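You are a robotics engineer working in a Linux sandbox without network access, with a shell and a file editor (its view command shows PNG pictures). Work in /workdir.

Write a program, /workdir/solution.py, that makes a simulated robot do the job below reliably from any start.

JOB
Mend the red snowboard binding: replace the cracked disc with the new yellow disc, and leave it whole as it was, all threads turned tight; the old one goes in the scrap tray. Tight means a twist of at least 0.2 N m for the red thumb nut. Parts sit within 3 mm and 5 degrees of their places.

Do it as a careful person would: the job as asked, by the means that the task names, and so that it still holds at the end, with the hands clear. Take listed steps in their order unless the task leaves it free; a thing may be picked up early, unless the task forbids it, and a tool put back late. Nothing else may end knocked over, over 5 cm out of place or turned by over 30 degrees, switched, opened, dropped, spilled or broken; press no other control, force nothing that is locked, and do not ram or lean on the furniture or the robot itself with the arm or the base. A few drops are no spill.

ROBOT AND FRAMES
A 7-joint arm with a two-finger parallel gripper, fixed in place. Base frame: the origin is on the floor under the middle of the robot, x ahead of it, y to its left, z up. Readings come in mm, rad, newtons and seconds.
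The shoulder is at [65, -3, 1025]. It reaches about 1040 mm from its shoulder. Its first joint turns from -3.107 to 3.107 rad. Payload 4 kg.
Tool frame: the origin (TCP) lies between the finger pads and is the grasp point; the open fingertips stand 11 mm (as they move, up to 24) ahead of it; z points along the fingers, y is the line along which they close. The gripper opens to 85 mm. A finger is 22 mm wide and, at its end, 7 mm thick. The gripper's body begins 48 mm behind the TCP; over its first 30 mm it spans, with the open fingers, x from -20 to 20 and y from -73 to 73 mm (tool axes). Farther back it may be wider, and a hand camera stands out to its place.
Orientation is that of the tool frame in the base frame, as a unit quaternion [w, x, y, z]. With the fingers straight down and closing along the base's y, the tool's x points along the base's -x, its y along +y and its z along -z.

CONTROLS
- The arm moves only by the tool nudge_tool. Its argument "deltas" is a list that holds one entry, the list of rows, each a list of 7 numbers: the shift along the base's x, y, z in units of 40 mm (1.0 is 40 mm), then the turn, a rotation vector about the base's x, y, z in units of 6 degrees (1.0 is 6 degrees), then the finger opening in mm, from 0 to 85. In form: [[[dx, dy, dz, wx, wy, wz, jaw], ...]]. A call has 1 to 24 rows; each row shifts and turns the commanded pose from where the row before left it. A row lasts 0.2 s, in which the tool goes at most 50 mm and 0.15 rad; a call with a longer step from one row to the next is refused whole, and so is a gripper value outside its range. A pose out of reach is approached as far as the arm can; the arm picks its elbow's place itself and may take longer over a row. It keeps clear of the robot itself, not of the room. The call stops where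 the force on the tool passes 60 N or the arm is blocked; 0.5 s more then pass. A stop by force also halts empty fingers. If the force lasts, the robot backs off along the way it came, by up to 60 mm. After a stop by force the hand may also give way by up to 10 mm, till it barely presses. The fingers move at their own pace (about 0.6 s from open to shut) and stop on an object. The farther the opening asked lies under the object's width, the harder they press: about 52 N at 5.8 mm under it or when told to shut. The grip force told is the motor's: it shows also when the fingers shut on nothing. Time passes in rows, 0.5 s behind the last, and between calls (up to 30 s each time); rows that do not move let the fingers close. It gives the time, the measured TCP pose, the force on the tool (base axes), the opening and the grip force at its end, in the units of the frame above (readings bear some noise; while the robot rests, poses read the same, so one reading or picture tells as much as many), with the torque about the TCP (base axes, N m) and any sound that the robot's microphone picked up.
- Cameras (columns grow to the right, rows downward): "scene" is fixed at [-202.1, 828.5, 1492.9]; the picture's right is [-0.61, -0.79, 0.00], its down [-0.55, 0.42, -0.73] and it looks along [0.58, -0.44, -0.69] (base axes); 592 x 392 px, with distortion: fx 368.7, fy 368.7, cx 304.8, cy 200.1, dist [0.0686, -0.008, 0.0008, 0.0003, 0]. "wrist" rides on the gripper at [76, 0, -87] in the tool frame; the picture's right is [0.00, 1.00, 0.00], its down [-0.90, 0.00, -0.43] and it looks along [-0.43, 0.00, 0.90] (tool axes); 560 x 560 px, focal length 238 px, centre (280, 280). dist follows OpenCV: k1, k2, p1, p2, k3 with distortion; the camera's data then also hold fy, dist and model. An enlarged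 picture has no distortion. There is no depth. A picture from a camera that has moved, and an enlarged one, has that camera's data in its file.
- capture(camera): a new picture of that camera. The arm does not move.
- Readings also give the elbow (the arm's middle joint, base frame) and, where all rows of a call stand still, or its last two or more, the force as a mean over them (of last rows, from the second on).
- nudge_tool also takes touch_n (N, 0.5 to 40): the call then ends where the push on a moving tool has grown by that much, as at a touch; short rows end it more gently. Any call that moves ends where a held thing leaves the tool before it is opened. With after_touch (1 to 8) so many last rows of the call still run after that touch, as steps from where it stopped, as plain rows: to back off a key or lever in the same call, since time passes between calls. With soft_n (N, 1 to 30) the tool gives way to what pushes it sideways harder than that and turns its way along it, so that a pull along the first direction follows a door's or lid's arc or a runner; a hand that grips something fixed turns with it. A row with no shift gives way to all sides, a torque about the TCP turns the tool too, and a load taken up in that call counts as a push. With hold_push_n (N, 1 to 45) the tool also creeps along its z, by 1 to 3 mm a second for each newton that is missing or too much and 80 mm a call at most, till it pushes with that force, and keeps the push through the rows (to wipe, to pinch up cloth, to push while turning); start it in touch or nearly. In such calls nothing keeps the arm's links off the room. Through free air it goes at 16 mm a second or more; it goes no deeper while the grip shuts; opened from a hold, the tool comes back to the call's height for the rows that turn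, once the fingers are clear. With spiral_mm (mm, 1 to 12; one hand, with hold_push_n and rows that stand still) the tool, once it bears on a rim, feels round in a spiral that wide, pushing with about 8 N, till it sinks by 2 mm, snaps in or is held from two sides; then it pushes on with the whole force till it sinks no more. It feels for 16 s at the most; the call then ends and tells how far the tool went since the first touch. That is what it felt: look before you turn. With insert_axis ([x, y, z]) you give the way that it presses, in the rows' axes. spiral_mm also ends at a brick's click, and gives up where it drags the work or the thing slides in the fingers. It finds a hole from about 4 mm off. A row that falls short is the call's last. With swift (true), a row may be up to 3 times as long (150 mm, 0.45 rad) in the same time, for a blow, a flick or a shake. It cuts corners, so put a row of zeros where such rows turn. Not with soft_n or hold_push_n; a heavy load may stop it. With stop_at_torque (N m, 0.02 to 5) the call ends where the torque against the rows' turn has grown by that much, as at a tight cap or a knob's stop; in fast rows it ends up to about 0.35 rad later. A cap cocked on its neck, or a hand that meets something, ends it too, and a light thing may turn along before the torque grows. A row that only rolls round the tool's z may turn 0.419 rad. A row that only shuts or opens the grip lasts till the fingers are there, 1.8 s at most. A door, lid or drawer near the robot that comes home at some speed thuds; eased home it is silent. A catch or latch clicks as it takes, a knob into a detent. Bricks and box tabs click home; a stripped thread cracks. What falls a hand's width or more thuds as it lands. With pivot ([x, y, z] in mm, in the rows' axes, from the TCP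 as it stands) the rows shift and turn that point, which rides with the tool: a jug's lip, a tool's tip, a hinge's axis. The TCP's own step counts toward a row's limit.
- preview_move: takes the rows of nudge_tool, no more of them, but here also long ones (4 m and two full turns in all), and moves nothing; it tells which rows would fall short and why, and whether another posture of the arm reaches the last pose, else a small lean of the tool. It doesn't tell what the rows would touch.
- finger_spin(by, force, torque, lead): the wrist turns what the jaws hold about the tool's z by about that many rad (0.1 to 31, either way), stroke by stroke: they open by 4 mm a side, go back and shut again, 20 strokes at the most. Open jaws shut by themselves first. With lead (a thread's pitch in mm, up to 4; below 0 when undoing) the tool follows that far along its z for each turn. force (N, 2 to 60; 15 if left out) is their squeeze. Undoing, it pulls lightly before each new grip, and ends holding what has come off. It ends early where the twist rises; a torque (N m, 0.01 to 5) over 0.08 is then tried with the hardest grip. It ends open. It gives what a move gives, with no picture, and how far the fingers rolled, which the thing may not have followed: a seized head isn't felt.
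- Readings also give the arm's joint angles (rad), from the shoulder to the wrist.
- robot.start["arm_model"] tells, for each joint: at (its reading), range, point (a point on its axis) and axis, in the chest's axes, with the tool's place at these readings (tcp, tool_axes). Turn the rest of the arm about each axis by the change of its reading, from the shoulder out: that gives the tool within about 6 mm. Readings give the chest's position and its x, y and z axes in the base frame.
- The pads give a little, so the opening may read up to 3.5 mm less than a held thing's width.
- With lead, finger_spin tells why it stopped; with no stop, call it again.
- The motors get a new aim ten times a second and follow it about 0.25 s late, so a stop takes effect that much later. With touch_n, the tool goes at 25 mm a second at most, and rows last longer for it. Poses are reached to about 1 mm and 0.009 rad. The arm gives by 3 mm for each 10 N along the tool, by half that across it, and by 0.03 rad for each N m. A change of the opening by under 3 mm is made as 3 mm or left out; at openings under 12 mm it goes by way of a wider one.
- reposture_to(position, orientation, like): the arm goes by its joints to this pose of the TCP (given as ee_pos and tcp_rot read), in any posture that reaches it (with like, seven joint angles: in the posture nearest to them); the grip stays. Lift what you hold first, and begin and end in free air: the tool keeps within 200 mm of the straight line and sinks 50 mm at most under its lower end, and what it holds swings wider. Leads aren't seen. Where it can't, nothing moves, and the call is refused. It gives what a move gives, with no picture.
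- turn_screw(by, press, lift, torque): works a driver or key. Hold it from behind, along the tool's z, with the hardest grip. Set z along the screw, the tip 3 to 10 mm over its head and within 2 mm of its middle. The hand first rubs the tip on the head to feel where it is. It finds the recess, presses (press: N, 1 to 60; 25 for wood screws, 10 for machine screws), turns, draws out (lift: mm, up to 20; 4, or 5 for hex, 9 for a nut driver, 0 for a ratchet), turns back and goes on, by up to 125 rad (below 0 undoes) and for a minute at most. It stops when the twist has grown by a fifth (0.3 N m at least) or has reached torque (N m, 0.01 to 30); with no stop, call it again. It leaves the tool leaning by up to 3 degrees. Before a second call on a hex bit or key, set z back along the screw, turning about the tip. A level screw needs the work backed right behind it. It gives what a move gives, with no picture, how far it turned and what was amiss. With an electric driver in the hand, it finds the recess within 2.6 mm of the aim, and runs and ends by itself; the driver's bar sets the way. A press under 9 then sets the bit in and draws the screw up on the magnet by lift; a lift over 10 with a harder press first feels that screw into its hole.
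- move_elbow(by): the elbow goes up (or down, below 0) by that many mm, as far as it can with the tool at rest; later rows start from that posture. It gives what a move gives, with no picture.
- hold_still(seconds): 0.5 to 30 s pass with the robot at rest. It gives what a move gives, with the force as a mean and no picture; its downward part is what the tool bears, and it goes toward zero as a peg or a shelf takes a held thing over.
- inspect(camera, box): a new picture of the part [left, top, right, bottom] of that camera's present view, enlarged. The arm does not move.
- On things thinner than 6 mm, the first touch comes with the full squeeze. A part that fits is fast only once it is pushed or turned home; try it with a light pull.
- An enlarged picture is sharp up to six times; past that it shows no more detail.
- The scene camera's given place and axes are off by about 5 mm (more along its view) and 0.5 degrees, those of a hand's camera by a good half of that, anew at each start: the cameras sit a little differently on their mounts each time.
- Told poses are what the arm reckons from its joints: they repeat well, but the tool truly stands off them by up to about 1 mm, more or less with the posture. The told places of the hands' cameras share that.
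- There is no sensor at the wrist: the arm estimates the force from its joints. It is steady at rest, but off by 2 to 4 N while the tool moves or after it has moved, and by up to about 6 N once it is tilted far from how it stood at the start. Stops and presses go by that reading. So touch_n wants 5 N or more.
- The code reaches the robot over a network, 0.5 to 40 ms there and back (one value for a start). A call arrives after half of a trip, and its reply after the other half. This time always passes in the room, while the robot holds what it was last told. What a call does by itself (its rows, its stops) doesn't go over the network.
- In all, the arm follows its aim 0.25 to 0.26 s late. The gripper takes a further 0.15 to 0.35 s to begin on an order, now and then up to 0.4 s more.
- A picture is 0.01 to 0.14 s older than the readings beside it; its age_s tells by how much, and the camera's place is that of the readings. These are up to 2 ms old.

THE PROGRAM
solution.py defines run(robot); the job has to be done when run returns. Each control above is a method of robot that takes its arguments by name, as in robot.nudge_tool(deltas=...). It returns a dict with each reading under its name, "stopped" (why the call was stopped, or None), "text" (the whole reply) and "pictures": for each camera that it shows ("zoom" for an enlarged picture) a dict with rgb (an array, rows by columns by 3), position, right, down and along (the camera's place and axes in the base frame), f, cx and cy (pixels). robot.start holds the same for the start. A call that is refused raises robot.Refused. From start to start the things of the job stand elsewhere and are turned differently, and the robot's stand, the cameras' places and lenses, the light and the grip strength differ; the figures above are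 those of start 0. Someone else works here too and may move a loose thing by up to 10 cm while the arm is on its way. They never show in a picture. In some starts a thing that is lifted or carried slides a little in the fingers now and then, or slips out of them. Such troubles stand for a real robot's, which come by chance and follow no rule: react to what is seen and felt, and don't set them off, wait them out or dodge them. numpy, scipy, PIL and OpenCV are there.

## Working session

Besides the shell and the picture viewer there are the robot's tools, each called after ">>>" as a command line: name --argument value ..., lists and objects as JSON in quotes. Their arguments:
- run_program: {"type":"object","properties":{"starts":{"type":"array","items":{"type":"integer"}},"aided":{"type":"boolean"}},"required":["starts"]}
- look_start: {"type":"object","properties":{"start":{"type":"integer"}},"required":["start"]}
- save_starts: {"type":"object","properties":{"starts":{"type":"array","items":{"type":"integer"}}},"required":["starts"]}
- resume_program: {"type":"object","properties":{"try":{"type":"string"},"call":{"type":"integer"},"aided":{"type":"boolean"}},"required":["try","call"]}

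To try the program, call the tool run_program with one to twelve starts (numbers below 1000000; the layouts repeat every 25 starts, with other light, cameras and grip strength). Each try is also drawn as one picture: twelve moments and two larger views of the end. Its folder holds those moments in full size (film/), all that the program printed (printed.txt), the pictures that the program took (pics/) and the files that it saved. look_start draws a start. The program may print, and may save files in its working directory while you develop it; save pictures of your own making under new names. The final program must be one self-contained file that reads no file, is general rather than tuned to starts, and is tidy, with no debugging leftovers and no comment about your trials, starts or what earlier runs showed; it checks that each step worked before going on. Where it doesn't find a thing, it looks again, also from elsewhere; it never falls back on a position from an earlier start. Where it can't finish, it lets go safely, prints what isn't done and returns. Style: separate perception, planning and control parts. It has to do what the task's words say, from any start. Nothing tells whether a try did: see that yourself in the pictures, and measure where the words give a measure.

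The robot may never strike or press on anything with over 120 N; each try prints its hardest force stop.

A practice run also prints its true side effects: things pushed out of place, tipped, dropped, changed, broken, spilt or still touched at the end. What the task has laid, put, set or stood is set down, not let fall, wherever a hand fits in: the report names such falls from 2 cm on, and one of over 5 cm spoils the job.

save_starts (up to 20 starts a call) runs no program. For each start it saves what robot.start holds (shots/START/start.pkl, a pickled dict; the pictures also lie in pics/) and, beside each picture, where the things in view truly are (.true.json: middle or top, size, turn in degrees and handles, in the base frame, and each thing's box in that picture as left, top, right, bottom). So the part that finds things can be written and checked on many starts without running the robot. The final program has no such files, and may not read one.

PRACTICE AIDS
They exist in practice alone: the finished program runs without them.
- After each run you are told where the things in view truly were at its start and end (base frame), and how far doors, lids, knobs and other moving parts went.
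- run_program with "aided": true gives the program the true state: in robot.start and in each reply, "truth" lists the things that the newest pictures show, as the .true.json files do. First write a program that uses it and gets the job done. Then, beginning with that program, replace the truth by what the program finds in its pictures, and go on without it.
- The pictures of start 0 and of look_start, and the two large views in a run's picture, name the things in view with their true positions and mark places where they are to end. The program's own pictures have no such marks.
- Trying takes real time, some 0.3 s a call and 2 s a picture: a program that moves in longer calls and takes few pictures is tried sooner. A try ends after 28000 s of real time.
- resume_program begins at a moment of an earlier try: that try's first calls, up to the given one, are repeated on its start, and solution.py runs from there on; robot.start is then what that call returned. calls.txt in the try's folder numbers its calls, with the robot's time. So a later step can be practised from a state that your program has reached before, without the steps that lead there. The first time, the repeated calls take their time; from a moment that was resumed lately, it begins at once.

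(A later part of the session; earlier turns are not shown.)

```bash
cd /workdir; cat src/h_job.py
```

```text
# ================================================================ control: looking, holding and carrying

BENCH_LEVEL = 770.0     # a first guess; the pictures and a touch tell the true height
LOOKOUTS = [(60, 380), (130, 170), (0, 0), (130, -180), (-110, -180), (-110, 170), (100, 560), (0, -400)]
STRAIGHT_ON = [(0, -5), (0, -20), (0, 10), (40, 25), (-40, 25)]
FROM_ASIDE = np.array([(sign * side, pitch) for side, pitch in (
    (55, -20), (55, 15), (100, -20), (40, 25), (10, -30), (100, 20), (55, -38), (55, 38), (10, 10)
) for sign in (1, -1)])


def on_table(points):
    return (points[..., 0] > -200) & (points[..., 0] < 340) & (points[..., 1] > -500) & (points[..., 1] < 650)


class Worker:
    """Finds parts, takes them, carries them and sets them down, and deals with what goes wrong in that."""

    def __init__(self, robot):
        self.arm, self.bench = Arm(robot), Bench()
        self.reach, self.eyes = self.arm.reach, Eyes(self.arm)
        self.planner = Planner(self.bench, self.reach)
        self.load = self.grip = self.hold = self.source = None

    # ---------------------------------------------------------------- moving

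    def go(self, goal, jaw=None):
        """Take the tool to a pose, over whatever lies between; an empty hand opens to `jaw` on the way."""
        if jaw is not None and not self.load:
            self.arm.jaw = jaw
        if self.arm.is_tangled or not self.arm.can_travel(self.way_to(goal)):
            self.arm.travel(self.way_to(self.reach.haven(self.arm.aim)), 25)
            self.arm.untangle()
        self.arm.travel(self.way_to(goal), 25 if self.load else 36)
        self.follow()
        if not within(self.arm.tool, goal, 10, 6):
            self.arm.aim = self.arm.tool
            raise OutOfReach("the arm does not get where it has to go")

    def way_to(self, goal):
        jaws = self.arm.width, self.arm.width if self.load else self.arm.jaw
        return self.planner.way(self.arm.aim, goal, jaws, self.load, self.hold)

    def follow(self):
        """Check that the load is still in the fingers, and note where that puts it."""
        if self.load:
            self.load.pose = self.arm.tool @ inv(self.hold)
            if self.arm.width < max(self.grip.width - 12, 2.5):
                raise Slipped

    def face(self, point, distance, angles=STRAIGHT_ON):
        """Aim the hand camera at a point, if the arm can."""
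        for tool in self.planner.viewpoints(self.eyes.mount, np.array(point, float), distance, angles, self.load):
            with suppress(OutOfReach):
                self.go(tool, 85)
                return True
        return False

    def touch(self, point, doubt):
        """How far over a point the surface lies, felt with the shut fingers from `doubt` above."""
        tool = raised(hand_pose(point, lean_and_facing(self.arm.aim)[1]), tip_reach(0))
        self.go(raised(tool, doubt), 0)
        for _ in range(3):
            self.arm.feel(raised(tool, -0.55 * doubt))
            height = self.arm.tool[2, 3] - tool[2, 3]
            if height < doubt / 2:
                break
        self.arm.move(raised(self.arm.tool, 30))
        return height

    # ---------------------------------------------------------------- the first look

    def survey(self):
        """Find the binding, make it the frame of all that follows, and calibrate the hand camera on it."""
        whole = joined([(part.mesh, part.pose) for part in self.bench.binding])
        self.arm.reframe(self.spot_binding(whole))
        self.arm.travel([raised(self.arm.aim, max(260 - self.arm.aim[2, 3], 0))], 36)
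        side, views = np.sign(self.reach.twist(self.arm.aim)) or 1, []
        for turn, distance, pitch in ((100 * side, 280, -5), (0, 240, -20), (-100 * side, 260, -5)):
            if not self.face((0, 0, 40), distance, [(turn, pitch), (turn, -5), (0.7 * turn, 5)]):
                raise Trouble("the binding is out of reach")
            views.append(self.eyes.wrist(whole.points, 12 if views else 50))
            if len(views) == 1:
                self.reframe(recognise(views, whole, RED, [], whole.middle, [rot_z(yaw) for yaw in (-8, 0, 8)],
                                       [30, 30, 30, 0.05, 0.05, 9])[0], views)
        self.calibrate(whole, views, 0, 20)
        self.calibrate(whole, views, self.touch((0, -120, 0), 40), 0.01)
        self.eyes.balance = grey_balance(views, [(whole, HOME)])

    def spot_binding(self, whole):
        """The binding's rough pose, from the scene camera or else from a sweep of the hand camera."""
        def in_reach(points):
            return np.linalg.norm(points[..., :2] - self.reach.post[:2], axis=-1) < 900

        pose = find_binding(self.eyes.scene(), whole, BENCH_LEVEL, in_reach)
        first = self.reach.outward(self.arm.tool[:3, 3])
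        for swing in (0, 25, 50, 25, 0, -25, -50):
            if pose is not None:
                return pose
            point = apply(shift(*self.reach.post[:2]) @ rot_z(first + swing), (560, 0, BENCH_LEVEL))
            self.arm.travel(list(self.reach.viewpoints(self.eyes.mount, point, 450, [(0, 10), (0, -5)]))[:1], 36)
            pose = find_binding(self.eyes.wrist(), whole, BENCH_LEVEL, in_reach)
        raise Trouble("the red binding is nowhere to be seen")

    def reframe(self, frame, views):
        self.arm.reframe(frame)
        for view in views:
            view.pose, view.tool = inv(frame) @ view.pose, inv(frame) @ view.tool

    def calibrate(self, whole, views, level, doubt):
        pose, agreement, correction = fit(views, whole, shift(0, 0, level), [], [20, 20, doubt, 0.05, 0.05, 5], 10,
                                          pivot=shift(0, 0, level), camera_spread=MOUNT_ERROR)
        if agreement < SURE:
            raise Trouble("the red binding does not look as it should")
        self.eyes.mount = self.eyes.mount @ correction
        self.reframe(shift(*pose[:3, 3]) @ rot_z(heading(pose[:3, 0])), views)

    # ---------------------------------------------------------------- finding parts

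    def confirm(self, part):
        """Look from here whether a part lies about where it was; if so, note its exact pose."""
        view, others = self.eyes.wrist(apply(part.pose, part.mesh.points), 20), self.bench.bodies(part)
        pose, agreement, _ = fit([view], part.mesh, part.pose, others, ON_LEVEL, min(part.mesh.radius / 3, 9))
        if agreement > SURE:
            part.note(pose, part.pose)
        return agreement > SURE

    def look_at(self, part):
        return self.face(part.middle, 170 + part.mesh.radius) and self.confirm(part)

    def locate(self, part):
        """Look at a part where it should be, and search for it if it is not there."""
        if not self.look_at(part):
            self.search(part)

    def sweep(self, part):
        """Look over the table, first where a part was last; yields the spots that have its colour."""
        last, tried = np.array(LOOKOUTS[0]) if part.pose is None else part.middle[:2], []
        part.pose, part.fast = None, False
        for place in [None] * bool(self.load) + [last] + sorted(LOOKOUTS, key=lambda place: length(last - place)):
            if place is None or self.face((*place, 0), 360):
                view, others = self.eyes.wrist(), self.bench.bodies()
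                points = [first_met(view, others, point)
                          for point in spots(view, part.mesh, part.material, others, -10, on_table)]
                for point in sorted(points, key=lambda point: length(point[:2] - last) // 220):
                    if all(length(point - other) > 15 for other in tried):
                        tried.append(point)
                        yield point

    def find_tray(self):
        tray = self.bench.tray
        for point in self.sweep(tray):
            view = self.eyes.wrist([point], 1.5 * tray.mesh.radius)
            pose, agreement = recognise([view], tray.mesh, PALE, self.bench.bodies(), point, yaws(180),
                                        ON_LEVEL, TABLE + tray.mesh.middle[2])
            if agreement > SURE and on_table(pose[:3, 3]):
                tray.pose = pose
                return
        raise Trouble("the scrap tray is nowhere to be found")

    def search(self, part):
        """Find a part anew; if it is not to be seen, take away what may hide it."""
        last = HOME if part.pose is None else part.pose
        while not any(self.examine(part, point) for point in self.sweep(part)):
            part.pose = last
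            if self.load or not self.make_room(part):
                raise Trouble(f"the {part.name} is nowhere to be found")
        part.note(part.pose, last)

    def examine(self, part, point):
        """Look at a spot from two sides and see whether the part lies there."""
        views, angles = [], FROM_ASIDE * (-1 if self.reach.twist(self.arm.aim) < 0 else 1, 1)
        for tool in self.planner.two_viewpoints(self.eyes.mount, point, 190 + part.mesh.radius, angles, self.load):
            with suppress(OutOfReach):
                self.go(tool, 85)
                views.append(self.eyes.wrist([point], 1.3 * part.mesh.radius + 20))
        if not views:
            return False
        pose, agreement = identify(views, part.mesh, part.material, self.bench.bodies(), point)
        part.pose = pose if agreement > SURE else None
        return agreement > SURE

    def sight_load(self):
        """See how the load sits in the fingers now; returns whether it was seen there."""
        part, error = self.load, HOME
        if part.sighting and within(part.sighting[0], self.hold, 15, 12):
            error = part.sighting[1]
        view = self.eyes.wrist(apply(part.pose, part.mesh.points))
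        self.follow()
        pose, agreement = find_in_hand(view, part.mesh, part.pose @ error, self.bench.bodies(part))
        if agreement > SURE_IN_HAND:
            self.hold = error @ inv(pose) @ view.tool
            self.follow()
        return agreement > SURE_IN_HAND

    def learn_sighting(self):
        """While the load still sits in its place, see how far a fit from this side is off."""
        part = self.load
        view = self.eyes.wrist(apply(part.pose, part.mesh.points))
        pose, agreement = find_in_hand(view, part.mesh, part.pose, self.bench.bodies(part))
        if agreement > SURE_IN_HAND:
            part.sighting = self.hold, inv(part.pose) @ pose

    # ---------------------------------------------------------------- taking and setting down

    def take(self, part, transfer):
        """Shut the fingers on a part; False if it is not where the transfer was planned for."""
        grip, planned = transfer.grip, part.pose
        self.go(backed(part.pose @ grip.pose, STAND_OFF), grip.opening)
        if not part.fast:
            if not self.confirm(part):
                self.search(part)
            if not within(part.pose, planned, 8, 8, grip.pose[:3, 3]):
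                return False
            self.go(backed(part.pose @ grip.pose, STAND_OFF), grip.opening)
        tool = part.pose @ grip.pose
        self.arm.settle(backed(tool, 35))
        if self.arm.feel(tool, 9) < 3 or self.arm.feel(tool, 12) < 3:
            self.arm.set_jaw(0)
            self.arm.rest()
            if abs(self.arm.width - grip.width) < 4 and self.arm.width > 2.5:
                self.load, self.grip, self.hold, self.source = part, grip, inv(part.pose) @ self.arm.tool, part.pose
                return True
        self.let_go(grip.opening)
        part.mistrust(grip)
        self.search(part)
        return False

    def let_go(self, opening):
        self.load = None
        self.arm.ease()
        self.arm.set_jaw(opening)
        self.arm.move(backed(self.arm.aim, STAND_OFF), 15)

    def hover(self, goal, height):
        """Hold the load exactly over a goal, however it may have slid on the way."""
        self.go(raised(goal, height + self.load.slack - 3) @ self.hold)
        for _ in range(4):
            self.sight_load()
            if within(self.load.pose, raised(goal, height), 0.6, 0.5, self.load.mesh.middle):
                break
            if self.arm.feel(raised(goal, height) @ self.hold, 10) < 3:
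                self.arm.settle(raised(goal, height) @ self.hold)
            self.follow()

    def set_down(self, goal):
        """Lower the load till it stands and let go; returns whether it stays so."""
        part = self.load
        self.go(raised(goal, part.slack + 3) @ self.hold)
        self.sight_load()
        for _ in range(3):
            self.arm.feel(raised(goal, 8) @ self.hold, 10)
            for _ in range(2):
                if self.arm.feel(raised(goal, -6) @ self.hold, 6) < 9:
                    break
            self.follow()
            self.sight_load()
            if part.is_at(raised(goal, min(part.height_over(goal), 0)), 3.5):
                break
        self.let_go(self.grip.opening)
        if not self.confirm(part):
            self.locate(part)
        return within(part.pose, goal, 12, 12, part.mesh.middle)

    def lower_into(self, goal):
        """Feel the load into what takes it; returns whether it went in."""
        for _ in range(2):
            gap = self.arm.feel(raised(goal, -5) @ self.hold) - 5
            if gap < 3.5:
                break
        if gap > 3.5:
            self.arm.rest(5, hold_push_n=10, spiral_mm=3.5, insert_axis=[0, 0, -1])
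            self.arm.ease()
        self.follow()
        return self.load.height_over(goal) < 3.5

    def click_home(self, goal):
        """Press the load into its place; returns whether it clicked."""
        part = self.load
        for yaw in (0, 0, 1.5, -1.5, 0):
            self.hover(about(apply(goal, part.mesh.middle), rot_z(yaw)) @ goal, part.entry + 4)
            self.arm.sounds.clear()
            if self.lower_into(goal) and self.arm.press():
                part.pose, part.fast = goal, True
                self.let_go(self.grip.opening)
                return True
            self.arm.move(raised(self.arm.tool, part.entry + 6), 5)
        return self.put_aside()

    def carry_on(self, goals):
        """The goal to which the load can be brought most easily as it is held now, or None."""
        grip = self.grip._replace(pose=self.hold)
        transfer = self.planner.transfer(self.load, self.load.pose, goals, [grip], held=True)
        return transfer and transfer.goal

    def put_aside(self):
        """Set the load down in a free place, or else where it was taken from."""
        goal = self.carry_on(self.planner.stands(self.load))
        self.set_down(self.source if goal is None else goal)
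        return False

    def bring(self, part, goals, finish, free=None):
        """Take a part, `free` it and do `finish` with it at one of the goals; begin anew as often as that fails."""
        for _ in range(10):
            direct = self.planner.transfer(part, part.pose, goals, part.grips)
            transfer = direct or self.planner.stopover(part, goals)
            if (transfer is None or self.planner.would_hook(part)) and self.make_room(part):
                continue
            if transfer is None:
                self.drag(part)
                continue
            try:
                if self.take(part, transfer) and (free or self.lift)(part):
                    if (finish if direct else self.set_down)(transfer.goal) and direct:
                        return
            except Slipped:
                part.pose = self.arm.tool @ inv(self.hold)
                self.let_go(self.grip.opening)
                self.search(part)
            except OutOfReach:
                part.mistrust(transfer.grip)
                if self.load:
                    self.put_aside()
        raise Trouble(f"the {part.name} could not be brought to its place")

    def make_room(self, part):
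        """Move away the nearest loose part that may be in the way; returns whether there was one."""
        for other in self.bench.neighbours(part):
            away = self.planner.refuges(other, part)
            if self.planner.transfer(other, other.pose, away, other.grips):
                self.bring(other, away, self.set_down)
                return True
        return False

    def drag(self, part):
        """Press the shut fingers on a part that the hand cannot take, and draw it to where it can."""
        self.locate(part)
        pull = None if part.fast else self.planner.pull(part)
        if pull is None:
            raise Trouble(f"the {part.name} lies where the hand cannot take it")
        tool, slide = pull
        self.go(backed(tool, STAND_OFF), 0)
        self.arm.settle(raised(tool, 6))
        if self.arm.feel(raised(tool, -5), 5) > 2:
            self.arm.move(raised(self.arm.tool, -2.3))
            self.arm.move(slide @ self.arm.aim, 5, touch_n=20)
            part.pose = slide @ part.pose
        self.arm.move(raised(self.arm.aim, 10))
        self.locate(part)

    def lift(self, part):
        """Draw the load straight up out of whatever holds it; returns whether it came."""
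        if part.fast:
            self.learn_sighting()
        start, rise, pace = self.arm.aim, 12, 6
        if part.is_over_home():
            rise, pace = max(max(part.entry + 4, 19) - part.height_over(part.home), rise), 3
        self.arm.sounds.clear()
        self.arm.move(raised(start, rise), pace)
        self.follow()
        risen = self.arm.tool[2, 3] > start[2, 3] + rise - 5
        if risen and (self.sight_load() or self.arm.heard("pop") or not part.fast):
            part.fast = False
            return True
        self.arm.ease()
        self.arm.feel(start)
        part.pose = start @ inv(self.hold)
        self.let_go(self.grip.opening)
        self.locate(part)
        return False

    def give_up(self):
        """Set down what is in the fingers and take the hand away."""
        try:
            if self.load:
                self.put_aside()
        except (Trouble, Slipped):
            if self.load:
                self.let_go(self.grip.opening)
        self.arm.move(raised(self.arm.tool, max(220 - self.arm.tool[2, 3], 0)), touch_n=15)


# ================================================================ control: the job

NUT_TORQUE = 0.35
NUT_GRIP = 26.0     # height of the TCP over the underside of a nut that is turned
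ROLLING_LIFT = 13.0


class Job(Worker):
    """The steps of the repair."""

    def steps(self):
        bench = self.bench
        clipped = [bench.strap, bench.highback, bench.footbed]
        yield "find the binding", self.survey
        yield "find the scrap tray", self.find_tray
        yield "find the yellow disc", partial(self.search, bench.new_disc)
        for part in clipped:
            yield f"take off the {part.name}", partial(self.bring, part, [part.park], self.set_down)
        yield "note how the baseplate lies", self.note_baseplate
        for nut in bench.nuts:
            yield "take off a thumb nut", partial(self.bring, nut, [nut.park], self.set_down, self.unscrew)
        yield "put the cracked disc in the scrap tray", self.scrap_old_disc
        yield "keep the baseplate in its place", self.straighten_baseplate
        yield "fit the yellow disc", partial(self.bring, bench.new_disc, [HOME, rot_z(180)], self.seat)
        yield "keep the baseplate straight", self.straighten_baseplate
        for nut in bench.nuts:
            homes = [nut.home @ turn for turn in yaws(360, 30)]
            yield "tighten a thumb nut", partial(self.bring, nut, homes, self.screw_on, self.unscrew)
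        yield "see how the baseplate lies", self.measure_baseplate
        for part in reversed(clipped):
            yield f"click the {part.name} home", partial(self.refit, part)
        yield "check the mended binding", self.check

    # ---------------------------------------------------------------- the baseplate, which is loose without the nuts

    def note_baseplate(self):
        """See how far a fit of the baseplate is off while it is still clamped."""
        plate = self.bench.baseplate
        self.locate(plate)
        plate.sighting, plate.pose = (HOME, plate.pose), HOME

    def measure_baseplate(self):
        plate = self.bench.baseplate
        self.locate(plate)
        plate.pose = plate.pose @ inv(plate.sighting[1])

    def straighten_baseplate(self):
        plate = self.bench.baseplate
        for _ in range(3):
            self.measure_baseplate()
            if within(plate.pose, HOME, 1.3, 2):
                return
            plate.fast = True
            self.bring(plate, [HOME], self.slide_to, lambda _: True)

    def slide_to(self, goal):
        self.arm.feel(goal @ self.hold, 15)
        self.follow()
        self.let_go(self.grip.opening)
        return True

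    # ---------------------------------------------------------------- the nuts

    def unscrew(self, nut):
        """Turn the nut in the fingers off its stud, if it is on one, and lift it."""
        if nut.is_over_home():
            self.hold = hand_pose((0, 0, NUT_GRIP), 0)
            for stroke in range(14):
                if stroke:
                    self.regrip(-WIDEST_TWIST)
                self.arm.roll_to(WIDEST_TWIST, 0.9)
                if (stroke > 4 or not nut.fast) and not self.arm.is_held_down():
                    break
            self.follow()
            nut.fast = False
        return self.lift(nut)

    def regrip(self, twist, point=None):
        """Open, roll back, and shut on the nut again, there or with the TCP at `point`."""
        self.arm.set_jaw(34)
        if point is not None:
            self.arm.settle(hand_pose(point, lean_and_facing(self.arm.aim)[1]))
        self.arm.roll_to(twist)
        self.arm.set_jaw(0)

    def start_thread(self, goal):
        """Set the nut on its stud and give it one stroke; returns whether the thread has taken it."""
        nut = self.load
        goal = goal @ rot_z(self.reach.outward(goal[:3, 3]) + WIDEST_TWIST - lean_and_facing(goal @ self.hold)[1])
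        self.hover(goal, nut.entry + 5)
        for _ in range(2):
            if self.arm.feel(raised(goal, nut.entry - 3) @ self.hold, 6) < 6:
                break
        start = raised(self.arm.aim, -1.5)
        self.arm.send([about(goal[:3, 3], rot_z(-angle)) @ start for angle in np.arange(0, 2 * WIDEST_TWIST + 1, 8)])
        return self.arm.is_held_down()

    def turn_over(self):
        """Set the nut down, roll it onto its edge and, with a new grip, on to its other face."""
        nut = self.load
        self.locate(self.bench.footbed)
        place = self.planner.rolling_place(nut)
        goal = None if place is None else self.carry_on([place @ turn for turn in yaws(360, 30)])
        if goal is None:
            self.put_aside()
        elif self.set_down(goal):
            place = shift(*(nut.pose - place)[:2, 3]) @ place
            for height in (NUT_HEIGHT / 2, NUT_RADIUS):
                self.roll_nut([place @ grip.pose for grip in rolling_grips(height, ROLLING_LIFT)])
            self.arm.move(backed(self.arm.aim, STAND_OFF))
            self.locate(nut)

    def roll_nut(self, swing):
        """Take the nut that lies under the first pose, swing it, and swing back with the open fingers round it."""
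        if not within(self.arm.aim, swing[0], 3, 2):
            self.go(swing[0], 34)
        self.arm.settle(swing[0])
        self.arm.feel(raised(swing[0], -ROLLING_LIFT), 9)
        self.arm.set_jaw(0)
        self.arm.move(swing[0], 5)
        self.arm.send(swing)
        self.arm.settle(swing[-1])
        self.arm.feel(raised(swing[-1], -ROLLING_LIFT - 2), 6)
        self.arm.set_jaw(34)
        self.arm.move(swing[-1], 5)
        self.arm.send(swing[::-1])

    def screw_on(self, goal):
        """Run the nut down its stud and tighten it; returns whether it got tight at the bottom."""
        nut = self.load
        if not any(self.start_thread(goal) for _ in range(3)):
            self.turn_over()        # its faces look alike, but only one takes the thread
            return False
        for stroke in range(6):
            self.regrip(WIDEST_TWIST, None if stroke else apply(goal, (0, 0, nut.entry - 0.5 + NUT_GRIP)))
            if self.arm.roll_to(-WIDEST_TWIST, -0.9, stop_at_torque=0.3):
                break
        tight = self.arm.tighten(NUT_TORQUE)
        nut.pose = goal
        self.let_go(self.grip.opening)
        nut.fast = tight and self.touch(apply(goal, (0, 0, NUT_HEIGHT)), 12) < 2
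        if not nut.fast:
            self.locate(nut)
        return nut.fast

    # ---------------------------------------------------------------- the discs

    def scrap_old_disc(self):
        tray, disc = self.bench.tray, self.bench.old_disc
        for _ in range(4):
            self.bring(disc, self.tray_places(), self.lay_in_tray)
            if not self.confirm(tray):
                self.find_tray()
            if length(disc.middle - tray.middle) < 32:
                return
        raise Trouble("the cracked disc does not stay in the scrap tray")

    def tray_places(self):
        return [self.bench.tray.pose @ shift(0, 0, 3.5) @ turn for turn in yaws(360, 30)]

    def lay_in_tray(self, goal):
        """Bring the load over the tray, follow the tray if it has been moved, and set the load down."""
        tray = self.bench.tray
        for _ in range(3):
            self.go(raised(goal, 38) @ self.hold)
            if not self.confirm(tray):
                self.find_tray()
            if length((tray.pose - goal)[:2, 3]) < 5:
                self.set_down(goal)
                return True
            goal = self.carry_on(self.tray_places())
            if goal is None:
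                break
        self.put_aside()
        return True

    def seat(self, goal):
        """Put the disc over the studs; returns whether it lies flat in the baseplate."""
        disc = self.load
        for _ in range(4):
            self.hover(goal, disc.entry + 4)
            if self.lower_into(goal):
                disc.pose = goal
                self.let_go(self.grip.opening)
                if not self.look_at(disc):
                    self.search(disc)
                seated = within(disc.pose, goal, 2.5, 4)
                disc.pose = goal if seated else disc.pose
                return seated
            self.arm.move(raised(self.arm.tool, 15))
        return self.put_aside()

    # ---------------------------------------------------------------- the parts that click in

    def refit(self, part):
        part.home = self.bench.baseplate.pose
        self.bring(part, [part.home], self.click_home)

    def check(self):
        """See that all stands as it should, with the hand well clear of it."""
        bench = self.bench
        for part in (bench.strap, bench.highback, bench.footbed):
            if not (self.look_at(part) and within(part.pose, HOME, 3, 5, part.mesh.middle)):
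                raise Trouble(f"the {part.name} is not seen in its place")


def run(robot):
    job = Job(robot)
    steps = list(job.steps())
    for done, (_, step) in enumerate(steps):
        try:
            step()
        except (Trouble, robot.Refused) as trouble:
            job.give_up()
            print(f"Stopped: {trouble}. Not done: " + "; ".join(name for name, _ in steps[done:]) + ".")
            return
    print("The binding is mended and the cracked disc lies in the scrap tray.")
```

```bash
cd /workdir; cat src/a_head.py src/cc_grips.py
```

```text
"""Replace the cracked disc of the red snowboard binding by the yellow one.

Lengths are in mm, angles in degrees, poses are 4 x 4 matrices.  The bench frame has its origin
on the board's top under the middle of the disc, x toward the heel, y toward the nose and z up.
Each part is modelled in that frame as it sits in the whole binding, so "in place" is the identity.
"""
from collections import namedtuple
from contextlib import suppress
from functools import cached_property, lru_cache, partial

import cv2
import numpy as np
from scipy.interpolate import CubicSpline
from scipy.spatial import cKDTree
from scipy.spatial.transform import Rotation


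class Trouble(Exception):
    """A step did not work and could not be put right."""


class OutOfReach(Trouble):
    """The arm did not get to a pose."""


class Slipped(Exception):
    """The part is no longer in the fingers."""


# ================================================================ geometry

HOME = np.eye(4)


def ranked(costs, things):
    return sorted(zip(costs, things), key=lambda pair: pair[0])


def shift(x=0.0, y=0.0, z=0.0):
    pose = np.eye(4)
    pose[:3, 3] = x, y, z
    return pose


def spin(vector):
    """Rotation by a rotation vector given in degrees."""
    pose = np.eye(4)
    pose[:3, :3] = cv2.Rodrigues(np.radians(np.array(vector, float)))[0]
    return pose


def rot_x(angle):
    return spin((angle, 0, 0))


def rot_y(angle):
    return spin((0, angle, 0))


def rot_z(angle):
    return spin((0, 0, angle))


def yaws(period, step=15):
    return [rot_z(yaw) for yaw in range(0, period, step)]


def all_turns(count=72, step=24):
    """Turns spread evenly over all the ways in which a thing can lie."""
    return [rot_z(yaw) @ rot_y(np.degrees(np.arccos(1 - (2 * k + 1) / count))) @ rot_z(137.5 * k)
            for k in range(count) for yaw in range(0, 360, step)]


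def screw(values):
    """The pose made of a shift and a rotation vector, six numbers in all."""
    return shift(*values[:3]) @ spin(values[3:])


def inv(pose):
    return np.linalg.inv(pose)


def apply(pose, points):
    return np.asarray(points, float) @ pose[:3, :3].T + pose[:3, 3]


def about(point, turn):
    """The rotation `turn` made about a point."""
    return shift(*point) @ turn @ shift(*-np.asarray(point, float))


def rotvec(pose):
    return Rotation.from_matrix(pose[:3, :3]).as_rotvec(degrees=True)


def length(vector):
    return float(np.linalg.norm(vector))


def unit(vectors):
    vectors = np.asarray(vectors, float)
    return vectors / np.maximum(np.linalg.norm(vectors, axis=-1, keepdims=True), 1e-9)


def heading(vector):
    return float(np.degrees(np.arctan2(vector[1], vector[0])))


def tilt_of(pose):
    return float(np.degrees(np.arccos(np.clip(pose[2, 2], -1, 1))))


def wrap(angle, period=360):
    return (angle + period / 2) % period - period / 2


def raised(pose, height):
    return shift(0, 0, height) @ pose


def backed(tool, distance):
    return tool @ shift(0, 0, -distance)


def apart(first, second, point=(0, 0, 0)):
    """How far two poses differ: in mm at a point of theirs, and in degrees."""
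    return length(apply(first, point) - apply(second, point)), length(rotvec(first @ inv(second)))


def within(first, second, distance, angle, point=(0, 0, 0)):
    return bool(np.all(np.less(apart(first, second, point), (distance, angle))))
# ================================================================ the parts and the ways to hold them

DOWNWARD = np.diag([1.0, -1.0, -1.0, 1.0])
Grip = namedtuple("Grip", "pose width opening cost")


def hand_pose(point, facing, tilt=0.0):
    """Fingers down with the camera's side toward `facing`, the tips swung that way by `tilt`."""
    return shift(*point) @ rot_z(facing) @ rot_y(-tilt) @ DOWNWARD


def swung(pose, width, opening, swings, cost=0):
    """A grip, also swung about the line along which the fingers close, and with the camera on the other side."""
    return [Grip(pose @ about((0, 0, 5), rot_y(swing)) @ rot_z(flip), width, opening, cost + abs(swing) + flip / 20)
            for swing in swings for flip in (0, 180)]


def low_grip(floor, facing, tilt, width, opening, cost=0, back=0):
    """A grip on something low, drawn `back` from its middle, with the pads' lowest corner at the height `floor`."""
    pose = hand_pose((0, 0, 0), facing, tilt) @ shift(np.clip(tilt / 2.5, -10, 10) - back, 0, -tip_reach(width))
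    lowest = apply(pose, [(x, 0, tip_reach(width)) for x in (-11, 11)])[:, 2].min()
    return Grip(raised(pose, floor - lowest), width, opening, cost + abs(tilt) + 2 * abs(back))


def carried_over(grips, turn):
    return [grip._replace(pose=turn @ grip.pose) for grip in grips]


def wall_grips(places):
    """Grips from all round on a thin wall, at places given by a point, the wall's normal and its thickness."""
    grips = []
    for point, normal, width in places:
        across = shift(*point) @ rot_z(heading(normal) - 90) @ rot_x(np.degrees(np.arcsin(unit(normal)[2])))
        grips += [Grip(backed(across @ rot_y(swing) @ rot_z(flip), tip_reach(width) - 9), width, width + 15, 0)
                  for swing in range(0, 360, 8) for flip in (0, 180)]
    return grips


def strap_grips():
    return swung(hand_pose((STRAP_X, 0, 90), 90), 43.5, 62, (0, -15, 15, -30, 30, -45, 45))


def strap_wall_grips():
    legs = [((STRAP_X + x, side * y, z), (0, side, up), width) for side in (1, -1) for x in (-5, 5)
            for y, z, up, width in ((60.1, 50, 0.16, 7), (62.5, 33, 0, 3.6))]
    return wall_grips(legs + [((STRAP_X + x, 0, 88.2), (0, 0, 1), 11.5) for x in (-15, 15)])


def highback_grips():
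    grips = []
    for side in (1, -1):
        wing = shift(89.3, -36.7 * side, 112.6) @ spin((23.4 * side, -4.7, 0)) @ hand_pose((0, 0, 0), 62 * side)
        grips += swung(wing, 6, 30, (0, -8, 8, -16, 16, -30, 30, -45, 45), cost=1 - side)
    return grips


def highback_wall_grips():
    wings = [((x, side * y, z), (out, side, down), 5) for side in (1, -1)
             for x, y, z, out, down in ((52, 61.3, 50, 0.22, 0), (60.4, 59.2, 50, 0.4, 0), (66, 55.2, 58, 0.8, -0.06),
                                        (81, 46, 92, 1.45, -0.2))]
    tabs = [((HIGHBACK_X, side * SOCKET_Y, 33), (0, 1, 0), 3.6) for side in (1, -1)]
    return wall_grips(wings + tabs + [((102, 0, 125), (1, 0, -0.16), 5), ((90, 0, 45), (1, 0, -0.16), 5)])


def footbed_grips(places):
    return [grip for x, width, opening in places
            for grip in swung(hand_pose((x, 0, 34), 0), width, opening, (0, -15, 15, -30, 30, -45, 45))]


def baseplate_grips():
    return [grip for x in (STRAP_X, HIGHBACK_X) for side in (1, -1)
            for grip in swung(hand_pose((x, side * SOCKET_Y, 45), 0), 12.6, 26, (0, -15, 15))]


def disc_grips(tilts=(0, 10, 20, 25, 30, 35, 40, 45, 50, -15, -30)):
    return ([low_grip(FLANGE_TOP + 0.6, facing, tilt, 30, 43) for facing in (0, 180) for tilt in tilts]
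            + [low_grip(FLANGE_TOP - 0.9, facing, tilt, 80, 85, 20) for facing in (90, 270) for tilt in tilts])


def spare_disc_grips():
    spigot = [low_grip(0.6 - FLANGE_BOTTOM, facing, tilt, 76, 85)
              for facing in range(0, 360, 20) for tilt in (0, 25, 45, 55)]
    return disc_grips((56, 62, 68)) + carried_over(spigot, DOWNWARD)


def nut_grips(leans):
    return [low_grip(1.8, facing, tilt, 24, 34, back=back) for facing in range(0, 360, 10) for tilt, back in leans]


def spare_nut_grips():
    leaning = nut_grips([(12, 10), (-12, -10), (24, 9), (-24, -9), (36, 5), (-36, -5), (50, 2)])
    on_edge = [low_grip(-6, facing, tilt, 24, 34) for facing in (0, 180) for tilt in (0, 20, -20)]
    radial = [grip for turn in yaws(360, 10)
              for grip in carried_over(on_edge, raised(turn @ rot_y(90), NUT_HEIGHT / 2))]
    return leaning + radial + wall_grips([((0, 0, NUT_HEIGHT / 2), (0, 0, 1), NUT_HEIGHT)])


def rolling_grips(height, lift=0):
    """A grip on a nut with its middle at this height, swung step by step so far that the nut drops onto its next side."""
    first = low_grip(1.8, 0, 55, 24, 34)
    return [first._replace(pose=raised(about((0, 0, height), rot_y(angle)) @ first.pose, lift))
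            for angle in range(0, 81, 4)]


def presses(point):
    """Ways to set the shut fingers on a point."""
    return carried_over([low_grip(0, facing, tilt, 0, 0) for facing in range(0, 360, 15)
                         for tilt in (0, 10, 20, 30, 40, 50, 60, -15, -30)], shift(*point))


class Part:
    """A thing of the job, where it belongs, and what is known of it now."""

    def __init__(self, name, mesh, material, pose=HOME, grips=(), spare_grips=(), twins=(HOME,), park=None,
                 entry=0.0, slack=9.0, tip=(115, 80)):
        self.name, self.mesh, self.material = name, mesh, material
        self.grips = list(grips)                # those with which it can be fitted
        self.spare_grips = list(spare_grips)    # those that serve only to stand it up
        self.twins = list(twins)                # turns after which it looks the same
        self.home = HOME if pose is None else pose
        self.park = park        # where it waits while the binding is open
        self.entry = entry      # how high over its place it first meets what takes it
        self.slack = slack      # how far it can slide down in the fingers and still be held
        self.tip = tip          # a tilt beyond which it is tipped to a lesser one, and left to right itself further
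        self.pose = pose        # None while it has not been found
        self.fast = pose is not None
        self.sighting = None    # a grip, and how far a fit from there is off

    @property
    def middle(self):
        return apply(self.pose, self.mesh.middle)

    def height_over(self, goal):
        return self.middle[2] - apply(goal, self.mesh.middle)[2]

    def note(self, pose, last):
        """Of the poses that look like the one seen, take the nearest to the last, and in doubt the upright one."""
        self.pose = min((pose @ twin for twin in self.twins), key=lambda twin: apart(twin, last)[1] + tilt_of(twin) / 3)

    def gap(self, point, pose):
        """How near to a point the part comes in this pose, seen from above."""
        return np.linalg.norm((apply(pose, self.mesh.cloud) - point)[:, :2], axis=1).min()

    def is_at(self, goal, distance):
        """Whether no point of it is farther than that from where it would be in the pose `goal`."""
        return np.linalg.norm(apply(self.pose - goal, self.mesh.points), axis=1).max() < distance

    def mistrust(self, failed):
        """Make the grips near one that has failed a later choice, most of all those from the same side."""
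        for grips in (self.grips, self.spare_grips):
            for index, grip in enumerate(grips):
                near, alike = np.maximum(1 - np.array(apart(grip.pose, failed.pose)) / 30, 0)
                grips[index] = grip._replace(cost=grip.cost + near * (12 + 20 * alike))

    def is_over_home(self):
        """Whether it is in or just over its place."""
        return length((self.middle - apply(self.home, self.mesh.middle))[:2]) < 6 and tilt_of(self.pose) < 12


def edge_stands():
    """Where the highback can stand: on its rim, with its tabs hanging over an edge of the board."""
    return [shift(0, y, 0) @ rot_z(turn) @ shift(-54.2 - edge, 0, -35.5)
            for y, edge in ((-160, 98.5), (128, 109)) for turn in (0, 180)]


def thumb_nut(home, park):
    twins = [turn @ side for turn in yaws(360, 2) for side in (HOME, raised(DOWNWARD, NUT_HEIGHT))]
    return Part("thumb nut", nut_mesh(), RED, home, nut_grips([(0, 0), (0, 6), (0, -6)]), spare_nut_grips(), twins,
                park, entry=6, tip=(60, 48))


class Bench:
    """All that is known of the workplace."""

    def __init__(self):
        self.board = Part("board", joined([(bench_mesh(), HOME), (studs_mesh(), HOME)]), DECK)
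        self.baseplate = Part("baseplate", baseplate_mesh(), RED, grips=baseplate_grips())
        self.strap = Part("strap", strap_mesh(), RED, HOME, strap_grips(), strap_wall_grips(),
                          (HOME, about((STRAP_X, 0, 0), rot_z(180))), shift(105, -160, -18.2), entry=15, slack=28)
        self.highback = Part("highback", highback_mesh(), RED, HOME, highback_grips(), highback_wall_grips(),
                             park=edge_stands()[0], entry=15, slack=45)
        self.footbed = Part("footbed", footbed_mesh(), RED, HOME, footbed_grips([(10, 54, 74)]),
                            footbed_grips([(10, 54, 64), (66, 60, 70), (-57, 75, 85)]), park=shift(0, 135, -5),
                            entry=9, slack=28)
        self.nuts = [thumb_nut(shift(x, 0, BAR_TOP), shift(0, y, 0)) for x, y in ((STUD_X, -120), (-STUD_X, -185))]
        self.old_disc = Part("cracked disc", disc_mesh(BEIGE), BEIGE, HOME, disc_grips(), spare_disc_grips(), entry=23)
        self.new_disc = Part("yellow disc", disc_mesh(YELLOW), YELLOW, None, disc_grips(), spare_disc_grips(), entry=23)
        self.tray = Part("scrap tray", tray_mesh(), PALE, None)
        self.binding = [self.baseplate, self.old_disc, *self.nuts, self.footbed, self.highback, self.strap]
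        self.parts = [self.board, *self.binding, self.new_disc, self.tray]

    def neighbours(self, part):
        """The loose parts near a part, the nearest first."""
        loose = [other for other in (*self.nuts, self.strap, self.footbed) if other is not part and not other.fast]
        gaps = [other.gap(part.middle, other.pose) for other in loose]
        return [other for gap, other in ranked(gaps, loose) if gap < part.mesh.radius + 70]

    def bodies(self, *without):
        """The placed meshes of all parts but these."""
        return [(part.mesh, part.pose) for part in self.parts if part.pose is not None and part not in without]
```

```bash
cd /workdir; cat src/f_plan.py
```

```text
# ================================================================ planning

UPPER_ARM, FOREARM, WRIST_TO_TCP = 420.7, 314.5, 309.5
LONGEST_SPAN, EASY_SPAN, WIDEST_TWIST, STEEPEST_LEAN = 726.0, 705.0, 160.0, 70.0
SAFE_DROOP, MOST_BEND = 18.0, 111.0     # a wrist that is straighter may flip over; it cannot bend any more
STAND_OFF = 45.0
CARD_FOOT, CARD_LEAN = 180.0, 0.55
TABLE_SIDE = 160.0      # how far from the middle line things may be set down
BRINK = -115.0          # what is set down beyond this is near the table's edge
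CLEARINGS = ([(x, y, 0) for x, y in ((0, 135), (0, -160), (-15, -120), (-15, -200), (65, -160), (60, 110))]
             + [(x, y, TABLE) for x, y in ((132, 20), (-132, 20), (132, -160), (-80, 345), (20, 360), (110, 335))])
Transfer = namedtuple("Transfer", "grip goal cost")


def lean_and_facing(pose):
    """Splits a tool's orientation into a lean away from straight down and a heading."""
    lean = unit((pose[1, 2], -pose[0, 2], 0)) * tilt_of(pose @ DOWNWARD)
    return lean, heading((spin(-lean) @ pose)[:3, 0])


class Reach:
    """What the arm can do from its post, a point on its first joint's axis level with the shoulder."""

    def __init__(self, post):
        self.post = post

    def outward(self, point):
        return heading(np.subtract(point, self.post))

    def twist(self, tool):
        """How far the camera is turned from pointing away from the robot."""
        return wrap(lean_and_facing(tool)[1] - self.outward(apply(tool, (0, 0, -WRIST_TO_TCP))))

    def wrist_angles(self, tool):
        """How far the wrist is bent with the elbow up: in all, and downward from the forearm."""
        wrist = apply(tool, (0, 0, -WRIST_TO_TCP)) - self.post
        span = length(wrist)
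        corner = np.arccos((span ** 2 + FOREARM ** 2 - UPPER_ARM ** 2) / (2 * span * FOREARM))
        slope = np.arcsin(wrist[2] / span) - corner
        forearm, under = (np.append(unit(wrist[:2]) * np.cos(a), np.sin(a)) for a in (slope, slope - np.pi / 2))
        return np.degrees([np.arccos(forearm @ tool[:3, 2]), np.arcsin(under @ tool[:3, 2])])

    def strain(self, tool, least_droop=-8):
        """0 for an easy pose, more for an awkward one, infinite for one out of reach."""
        wrist = apply(tool, (0, 0, -WRIST_TO_TCP)) - self.post
        if (not 280 < length(wrist) < LONGEST_SPAN or length(wrist[:2]) < 170
                or tilt_of(tool @ DOWNWARD) > STEEPEST_LEAN or abs(self.twist(tool)) > WIDEST_TWIST + 2):
            return np.inf
        bend, droop = self.wrist_angles(tool)
        if bend > MOST_BEND or droop < least_droop:
            return np.inf
        return max(length(wrist) - EASY_SPAN, 1.5 * SAFE_DROOP - droop, 0) / 4 + abs(self.twist(tool)) / 60

    def haven(self, tool):
        """A pose high up, with the wrist nearly straight, at which the arm can change its posture."""
        side = rot_z(self.outward(apply(tool, (0, 0, -WRIST_TO_TCP))))
        return (shift(*self.post) @ side @ shift(430, 0, 390) @ rot_y(-62)
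                @ hand_pose((0, 0, -WRIST_TO_TCP), np.clip(self.twist(tool), -WIDEST_TWIST, WIDEST_TWIST)))

    def route(self, start, goal, step):
        """Poses from start to goal, turning the way round that the last joint allows."""
        (lean, facing), (goal_lean, goal_facing) = lean_and_facing(start), lean_and_facing(goal)
        turn = wrap(goal_facing - facing)
        if abs(turn) > 10:
            turn += 360 * round((self.twist(goal) - self.twist(start) - turn) / 360)
        offset = goal[:3, 3] - start[:3, 3]
        count = int(max(length(offset) / step, (abs(turn) + length(goal_lean - lean)) / 8)) + 1
        return [shift(*start[:3, 3] + t * offset) @ spin(lean + t * (goal_lean - lean))
                @ hand_pose((0, 0, 0), facing + t * turn) for t in np.arange(1, count + 1) / count]

    def elbow_sag(self, tool, elbow):
        """How far the elbow lies under the highest place it could have."""
        axis = unit(apply(tool, (0, 0, -WRIST_TO_TCP)) - self.post)
        spoke = elbow - self.post - axis * (axis @ (elbow - self.post))
        return length(spoke) * length(axis[:2]) - spoke[2]

    def viewpoints(self, mount, point, distance, angles):
        """Tool poses in reach that look at a point; an angle is the camera's turn off outward and its pitch."""
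        for side, pitch in angles:
            tool = hand_pose((0, 0, 0), self.outward(point) + side, pitch + tilt_of(mount))
            tool = shift(*point - apply(tool @ mount, (0, 0, distance))) @ tool
            if self.strain(tool, SAFE_DROOP) < np.inf:
                yield tool


class Room:
    """The space that a set of placed meshes leaves free."""

    CELL, CELLS = 4.0, 500

    def __init__(self, bodies):
        self.points = np.vstack([apply(pose, mesh.cloud) for mesh, pose in bodies])
        self.skyline = lru_cache(self.skyline)

    @cached_property
    def tree(self):
        return cKDTree(self.points)

    @cached_property
    def heights(self):
        heights = np.full((self.CELLS, self.CELLS), TABLE, np.float32)
        np.maximum.at(heights, self.cells(self.points), self.points[:, 2])
        return heights

    def cells(self, points):
        return tuple(np.clip(points[:, :2] / self.CELL + self.CELLS / 2, 0, self.CELLS - 1).astype(int).T)

    def skyline(self, margin):
        """For each cell, the height of the highest thing within the margin."""
        return cv2.dilate(self.heights, np.ones((2 * int(margin / self.CELL) + 1,) * 2, np.uint8))

    def admits(self, points, gap):
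        return points[:, 2].min() > TABLE + gap and self.misses(points, gap)

    def misses(self, points, gap):
        low = points[points[:, 2] < self.skyline(gap + self.CELL)[self.cells(points)] + gap]
        return np.isinf(self.tree.query(low, distance_upper_bound=gap)[0]).all()

    def safe_height(self, poses, points, margin, headroom):
        """How high these poses' origins must lie for points that ride on them to pass over everything."""
        heights = self.skyline(margin)
        needed = [-np.inf]
        for pose in poses:
            placed = apply(pose, points)
            lift = (heights[self.cells(placed)] + headroom - placed[:, 2]).max()
            if lift > 0:
                needed.append(pose[2, 3] + lift)
        return max(needed)


class Planner:
    """Chooses grips and ways."""

    def __init__(self, bench, reach):
        self.bench, self.reach, self.wrist = bench, reach, wrist_mesh().cloud[::6]
        self.last_room = None, None

    def room(self, without):
        """The free space as it is now, but for one part."""
        bodies = self.bench.bodies(without)
        key = [(id(mesh), pose.tobytes()) for mesh, pose in bodies]
        if key != self.last_room[0]:
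            self.last_room = key, Room(bodies)
        return self.last_room[1]

    def hand(self, jaw):
        return np.vstack([hand_mesh(round(jaw)).cloud, self.wrist])

    def way(self, start, goal, jaws, load=None, hold=None):
        """Corners of a way over everything, as low as is safe, while the opening goes from one of `jaws` to the other.

        `load` is a part held with the tool at `hold`.
        """
        room = self.room(load)
        hand = np.vstack([self.hand(jaw)[::5] for jaw in {*jaws, sum(jaws) / 2}])
        riders = [(hand, 9, 9), (apply(inv(hold), load.mesh.cloud), 9, load.slack)] if load else [(hand, 14, 14)]
        across, along, _ = goal[:3, 3] - start[:3, 3]
        bends, ways = [[]], []
        if load and min(abs(across), abs(along)) > 40:
            bends += [[shift(across, 0, 0) @ start], [shift(0, along, 0) @ start]]
        for bend in bends:
            corners = [start, *bend, goal]
            poses = [start] + [pose for leg in zip(corners, corners[1:]) for pose in self.reach.route(*leg, 10)]
            height = max(room.safe_height(poses, *rider) for rider in riders)
            over = [raised(corner, max(height - corner[2, 3], 0)) for corner in corners]
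            ways.append((max(height, 0) + 8 * len(bend), over if height > start[2, 3] else over[1:]))
        corners = min(ways, key=lambda way: way[0])[1]
        return corners + [goal] * bool(corners[-1][2, 3] > goal[2, 3])

    def viewpoints(self, mount, point, distance, angles, load=None):
        """Poses in reach that look at a point and keep clear of things and of the card behind them."""
        room, hand = self.room(load), self.hand(85)[::5]
        for farther in (0, 40, 80):
            for tool in self.reach.viewpoints(mount, point, distance + farther, angles):
                x, _, z = apply(tool, hand).T
                if room.safe_height([tool], hand, 20, 20) == -np.inf and all(x < CARD_FOOT + CARD_LEAN * (z - TABLE)):
                    yield tool

    def two_viewpoints(self, mount, point, distance, angles, load=None):
        """Poses that look at a point from two sides, if it can be with nothing in front of it."""
        room, tools = self.room(load), list(self.viewpoints(mount, point, distance, angles, load))
        tools = [tool for tool in tools if room.misses(np.linspace(point, (tool @ mount)[:3, 3], 60)[4:], 10)] or tools
        rays = [(tool @ mount)[:3, 2] for tool in tools]
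        return tools[:1] + [tool for _, tool in ranked([max(ray @ rays[0], 0.9) for ray in rays[1:]], tools[1:])[:1]]

    def strain(self, tool, lift):
        strain = self.reach.strain(tool)
        if strain < np.inf:
            strain = max(strain, self.reach.strain(raised(tool, lift)), self.reach.strain(backed(tool, STAND_OFF)))
        return strain

    def has_room(self, room, tool, grip):
        """Whether the open hand can come to this pose and shut there."""
        shut, opened = hand_mesh(round(grip.width)).cloud, self.hand(grip.opening)
        return (room.admits(apply(tool, shut), 1.1) and room.admits(apply(tool, self.wrist), 4)
                and all(room.admits(apply(backed(tool, back), opened), 1.5) for back in (0, 20, STAND_OFF)))

    def would_hook(self, part):
        """Whether a part that is lifted from where it lies would catch a loose one."""
        loose = [(other.mesh, other.pose) for other in self.bench.neighbours(part)]
        swept = np.vstack([apply(raised(part.pose, height), part.mesh.cloud) for height in range(10, 100, 5)])
        return bool(loose) and not Room(loose).misses(swept, 2.5)

    def suits(self, room, part, pose, grip):
        return self.strain(pose @ grip.pose, part.entry + 10) < np.inf and self.has_room(room, pose @ grip.pose, grip)

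    def can_carry(self, room, part, pose, goal, grip):
        """Whether a part held in this grip can be carried from a pose to a goal and let go there."""
        ends = [raised(end @ grip.pose, 12) for end in (pose, goal)]
        return self.has_room(room, goal @ grip.pose, grip) and all(
            self.reach.strain(corner) < np.inf for corner in self.way(*ends, (grip.width,) * 2, part, grip.pose))

    def transfer(self, part, pose, goals, grips, held=False):
        """The easiest of the grips with which a part can be brought from a pose to one of the goals, or None."""
        room, best, lift = self.room(part), Transfer(None, None, np.inf), part.entry + 10
        firsts = [grip.cost + (0 if held else self.strain(pose @ grip.pose, lift)) for grip in grips]
        ways = [length(apply(goal - pose, part.mesh.middle)) / 50 + 15 * (apply(goal, part.mesh.middle)[0] < BRINK)
                for goal in goals]
        for first, grip in ranked(firsts, grips):
            if first + min(ways, default=np.inf) >= best.cost - 1:
                break
            if held or self.has_room(room, pose @ grip.pose, grip):
                costs = [first + way + self.strain(goal @ grip.pose, lift) for way, goal in zip(ways, goals)]
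                for cost, goal in ranked(costs, goals):
                    if cost < best.cost and self.can_carry(room, part, pose, goal, grip):
                        best = Transfer(grip, goal, cost)
        return best if best.grip else None

    def clearings(self, part):
        """Points where things may be set down; for a nut the top of the footbed is the roomiest."""
        footbed = self.bench.footbed
        pedestal = part in self.bench.nuts and tilt_of(footbed.pose) < 4
        return [apply(footbed.pose, (-10, 0, FOOTBED_TOP))] * pedestal + CLEARINGS

    def places(self, part, pose):
        """Free places for a part, with the side down that is down in this pose."""
        room, places = self.room(part), []
        for turn in yaws(360, 30):
            points = apply(turn @ pose, part.mesh.cloud[::3])
            foot = np.append((points.min(0) + points.max(0))[:2] / 2, apply(pose, part.mesh.points)[:, 2].min())
            for clearing in self.clearings(part):
                placed = points + clearing - foot
                if (np.abs(placed[:, 0]).max() < (BOARD_SIDE if clearing[2] == 0 else TABLE_SIDE)
                        and room.admits(placed + (0, 0, 11), 8)):
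                    places.append(shift(*clearing - foot) @ turn @ pose)
        return places

    def stands(self, part):
        """Free places for a part that is upright."""
        if part is self.bench.highback:
            room = self.room(part)
            return [pose for pose in edge_stands() if room.admits(apply(raised(pose, 9), part.mesh.cloud), 3.5)]
        return [part.park] * (part.park is not None) + self.places(part, HOME)

    def refuges(self, part, other):
        """Places away from another part where a part can still be taken when its turn comes."""
        earlier = self.bench.binding[:self.bench.binding.index(part)]
        room = Room(self.bench.bodies(part) + [(fitted.mesh, fitted.home) for fitted in earlier])
        return [pose for pose in self.stands(part) if part.gap(other.middle, pose) > other.mesh.radius + 75
                and any(self.suits(room, part, pose, grip) for grip in part.grips)]

    def fitting(self, part, grips):
        """The grips in which the hand meets the part with nothing but its pads."""
        itself = Room([(part.mesh, HOME)])
        return [grip for grip in grips if all(
            itself.misses(apply(backed(grip.pose, back), self.hand(jaw)), 1.5)
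            for back, jaw in ((0, grip.width + 8), (0, grip.opening), (15, grip.opening), (30, grip.opening)))]

    def toward(self, part, goals, grips):
        """A transfer to one of the goals, or else to a place from which there is one, or None."""
        room = self.room(part)
        useful = [grip for grip in grips if any(self.suits(room, part, goal, grip) for goal in goals)]
        return self.transfer(part, part.pose, goals, useful) or self.transfer(part, part.pose, [
            pose for pose in self.places(part, part.pose) if self.transfer(part, pose, goals, useful)], grips)

    def stopover(self, part, goals):
        """For a part that lies awkwardly: a transfer that stands it up, tips it over or lays it elsewhere."""
        grips = part.grips + self.fitting(part, part.spare_grips)
        stands = [pose for pose in self.stands(part) if self.transfer(part, pose, goals, part.grips)]
        transfers = [self.toward(part, stands, grips)]
        if tilt_of(part.pose) > part.tip[0]:
            righting = unit(np.cross(part.pose[:3, 2], (0, 0, 1))) * (tilt_of(part.pose) - part.tip[1])
            leans = spin(righting) @ part.pose, rot_y(part.tip[1]), rot_y(-part.tip[1])
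            tipped = [raised(pose, 4) for lean in leans for pose in self.places(part, lean)]
            transfers.append(self.toward(part, tipped, grips))
        easiest = min(filter(None, transfers), key=lambda transfer: transfer.cost, default=None)
        elsewhere = [pose for pose in self.places(part, part.pose) if apart(pose, part.pose, part.mesh.middle)[0] > 30]
        return easiest or self.transfer(part, part.pose, elsewhere, grips)

    def slides(self, part):
        """Shifts by which a part can be drawn over what it lies on, the shortest first."""
        room, points = self.room(part), apply(raised(part.pose, 3), part.mesh.cloud)
        level, free = min(points[:, 2].min() - 10, 0), [turn[:3, 0] for turn in yaws(360, 15)]
        widest = max(TABLE_SIDE - part.mesh.radius, abs(part.middle[0]))
        for distance in range(10, 181, 10):
            ends = part.middle + distance * np.reshape(free, (-1, 3))
            free = [way for way, end, floor in zip(free, ends, ground(ends)) if floor >= level and abs(end[0]) < widest
                    and room.misses(points + distance * way, min(distance / 12, 2.5))]
            if distance < 60 or distance % 30 == 0:
                yield from (shift(*distance * way) for way in free)

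    def pull(self, part):
        """For a part that no grip suits: a tool pose that presses on it, and a shift to where one does; or None."""
        room, points = self.room(part), apply(part.pose, part.mesh.cloud)
        crest = min(points[points[:, 2] > points[:, 2].max() - 1], key=lambda point: length((point - part.middle)[:2]))
        tops = [top for top in presses(crest) if self.suits(room, part, HOME, top)]
        tops.sort(key=lambda top: top.cost / 5 + self.strain(top.pose, 20))
        strays = [shift(*9 * turn[:3, 0]) @ part.pose for turn in yaws(360, 90)]
        strays += [about(part.middle, rot_z(yaw)) @ part.pose for yaw in (-6, 6)]
        for grips in (part.grips, self.fitting(part, part.spare_grips[::3])) if tops else ():
            for slide in self.slides(part):
                if any(all(self.suits(room, part, slide @ pose, grip) for pose in strays) for grip in grips):
                    for top in tops:
                        if all(self.suits(room, part, shift(*share * slide[:3, 3]), top) for share in (1, 0.5)):
                            return top.pose, slide
        return None

    def rolling_place(self, nut):
        """Where the hand can swing over a nut most easily, if it can be on top of the footbed; or None."""
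        room, grips = self.room(nut), rolling_grips(NUT_HEIGHT / 2)[:1] + rolling_grips(NUT_HEIGHT / 2, 9)[5::5]
        for site in self.clearings(nut):
            places = [shift(*site) @ turn for turn in yaws(360, 10)]
            strains = [max(self.reach.strain(place @ grip.pose, SAFE_DROOP) for grip in grips) for place in places]
            for strain, place in ranked(strains, places):
                if strain < np.inf and all(self.suits(room, nut, place, grip) for grip in grips):
                    return place
        return None
```

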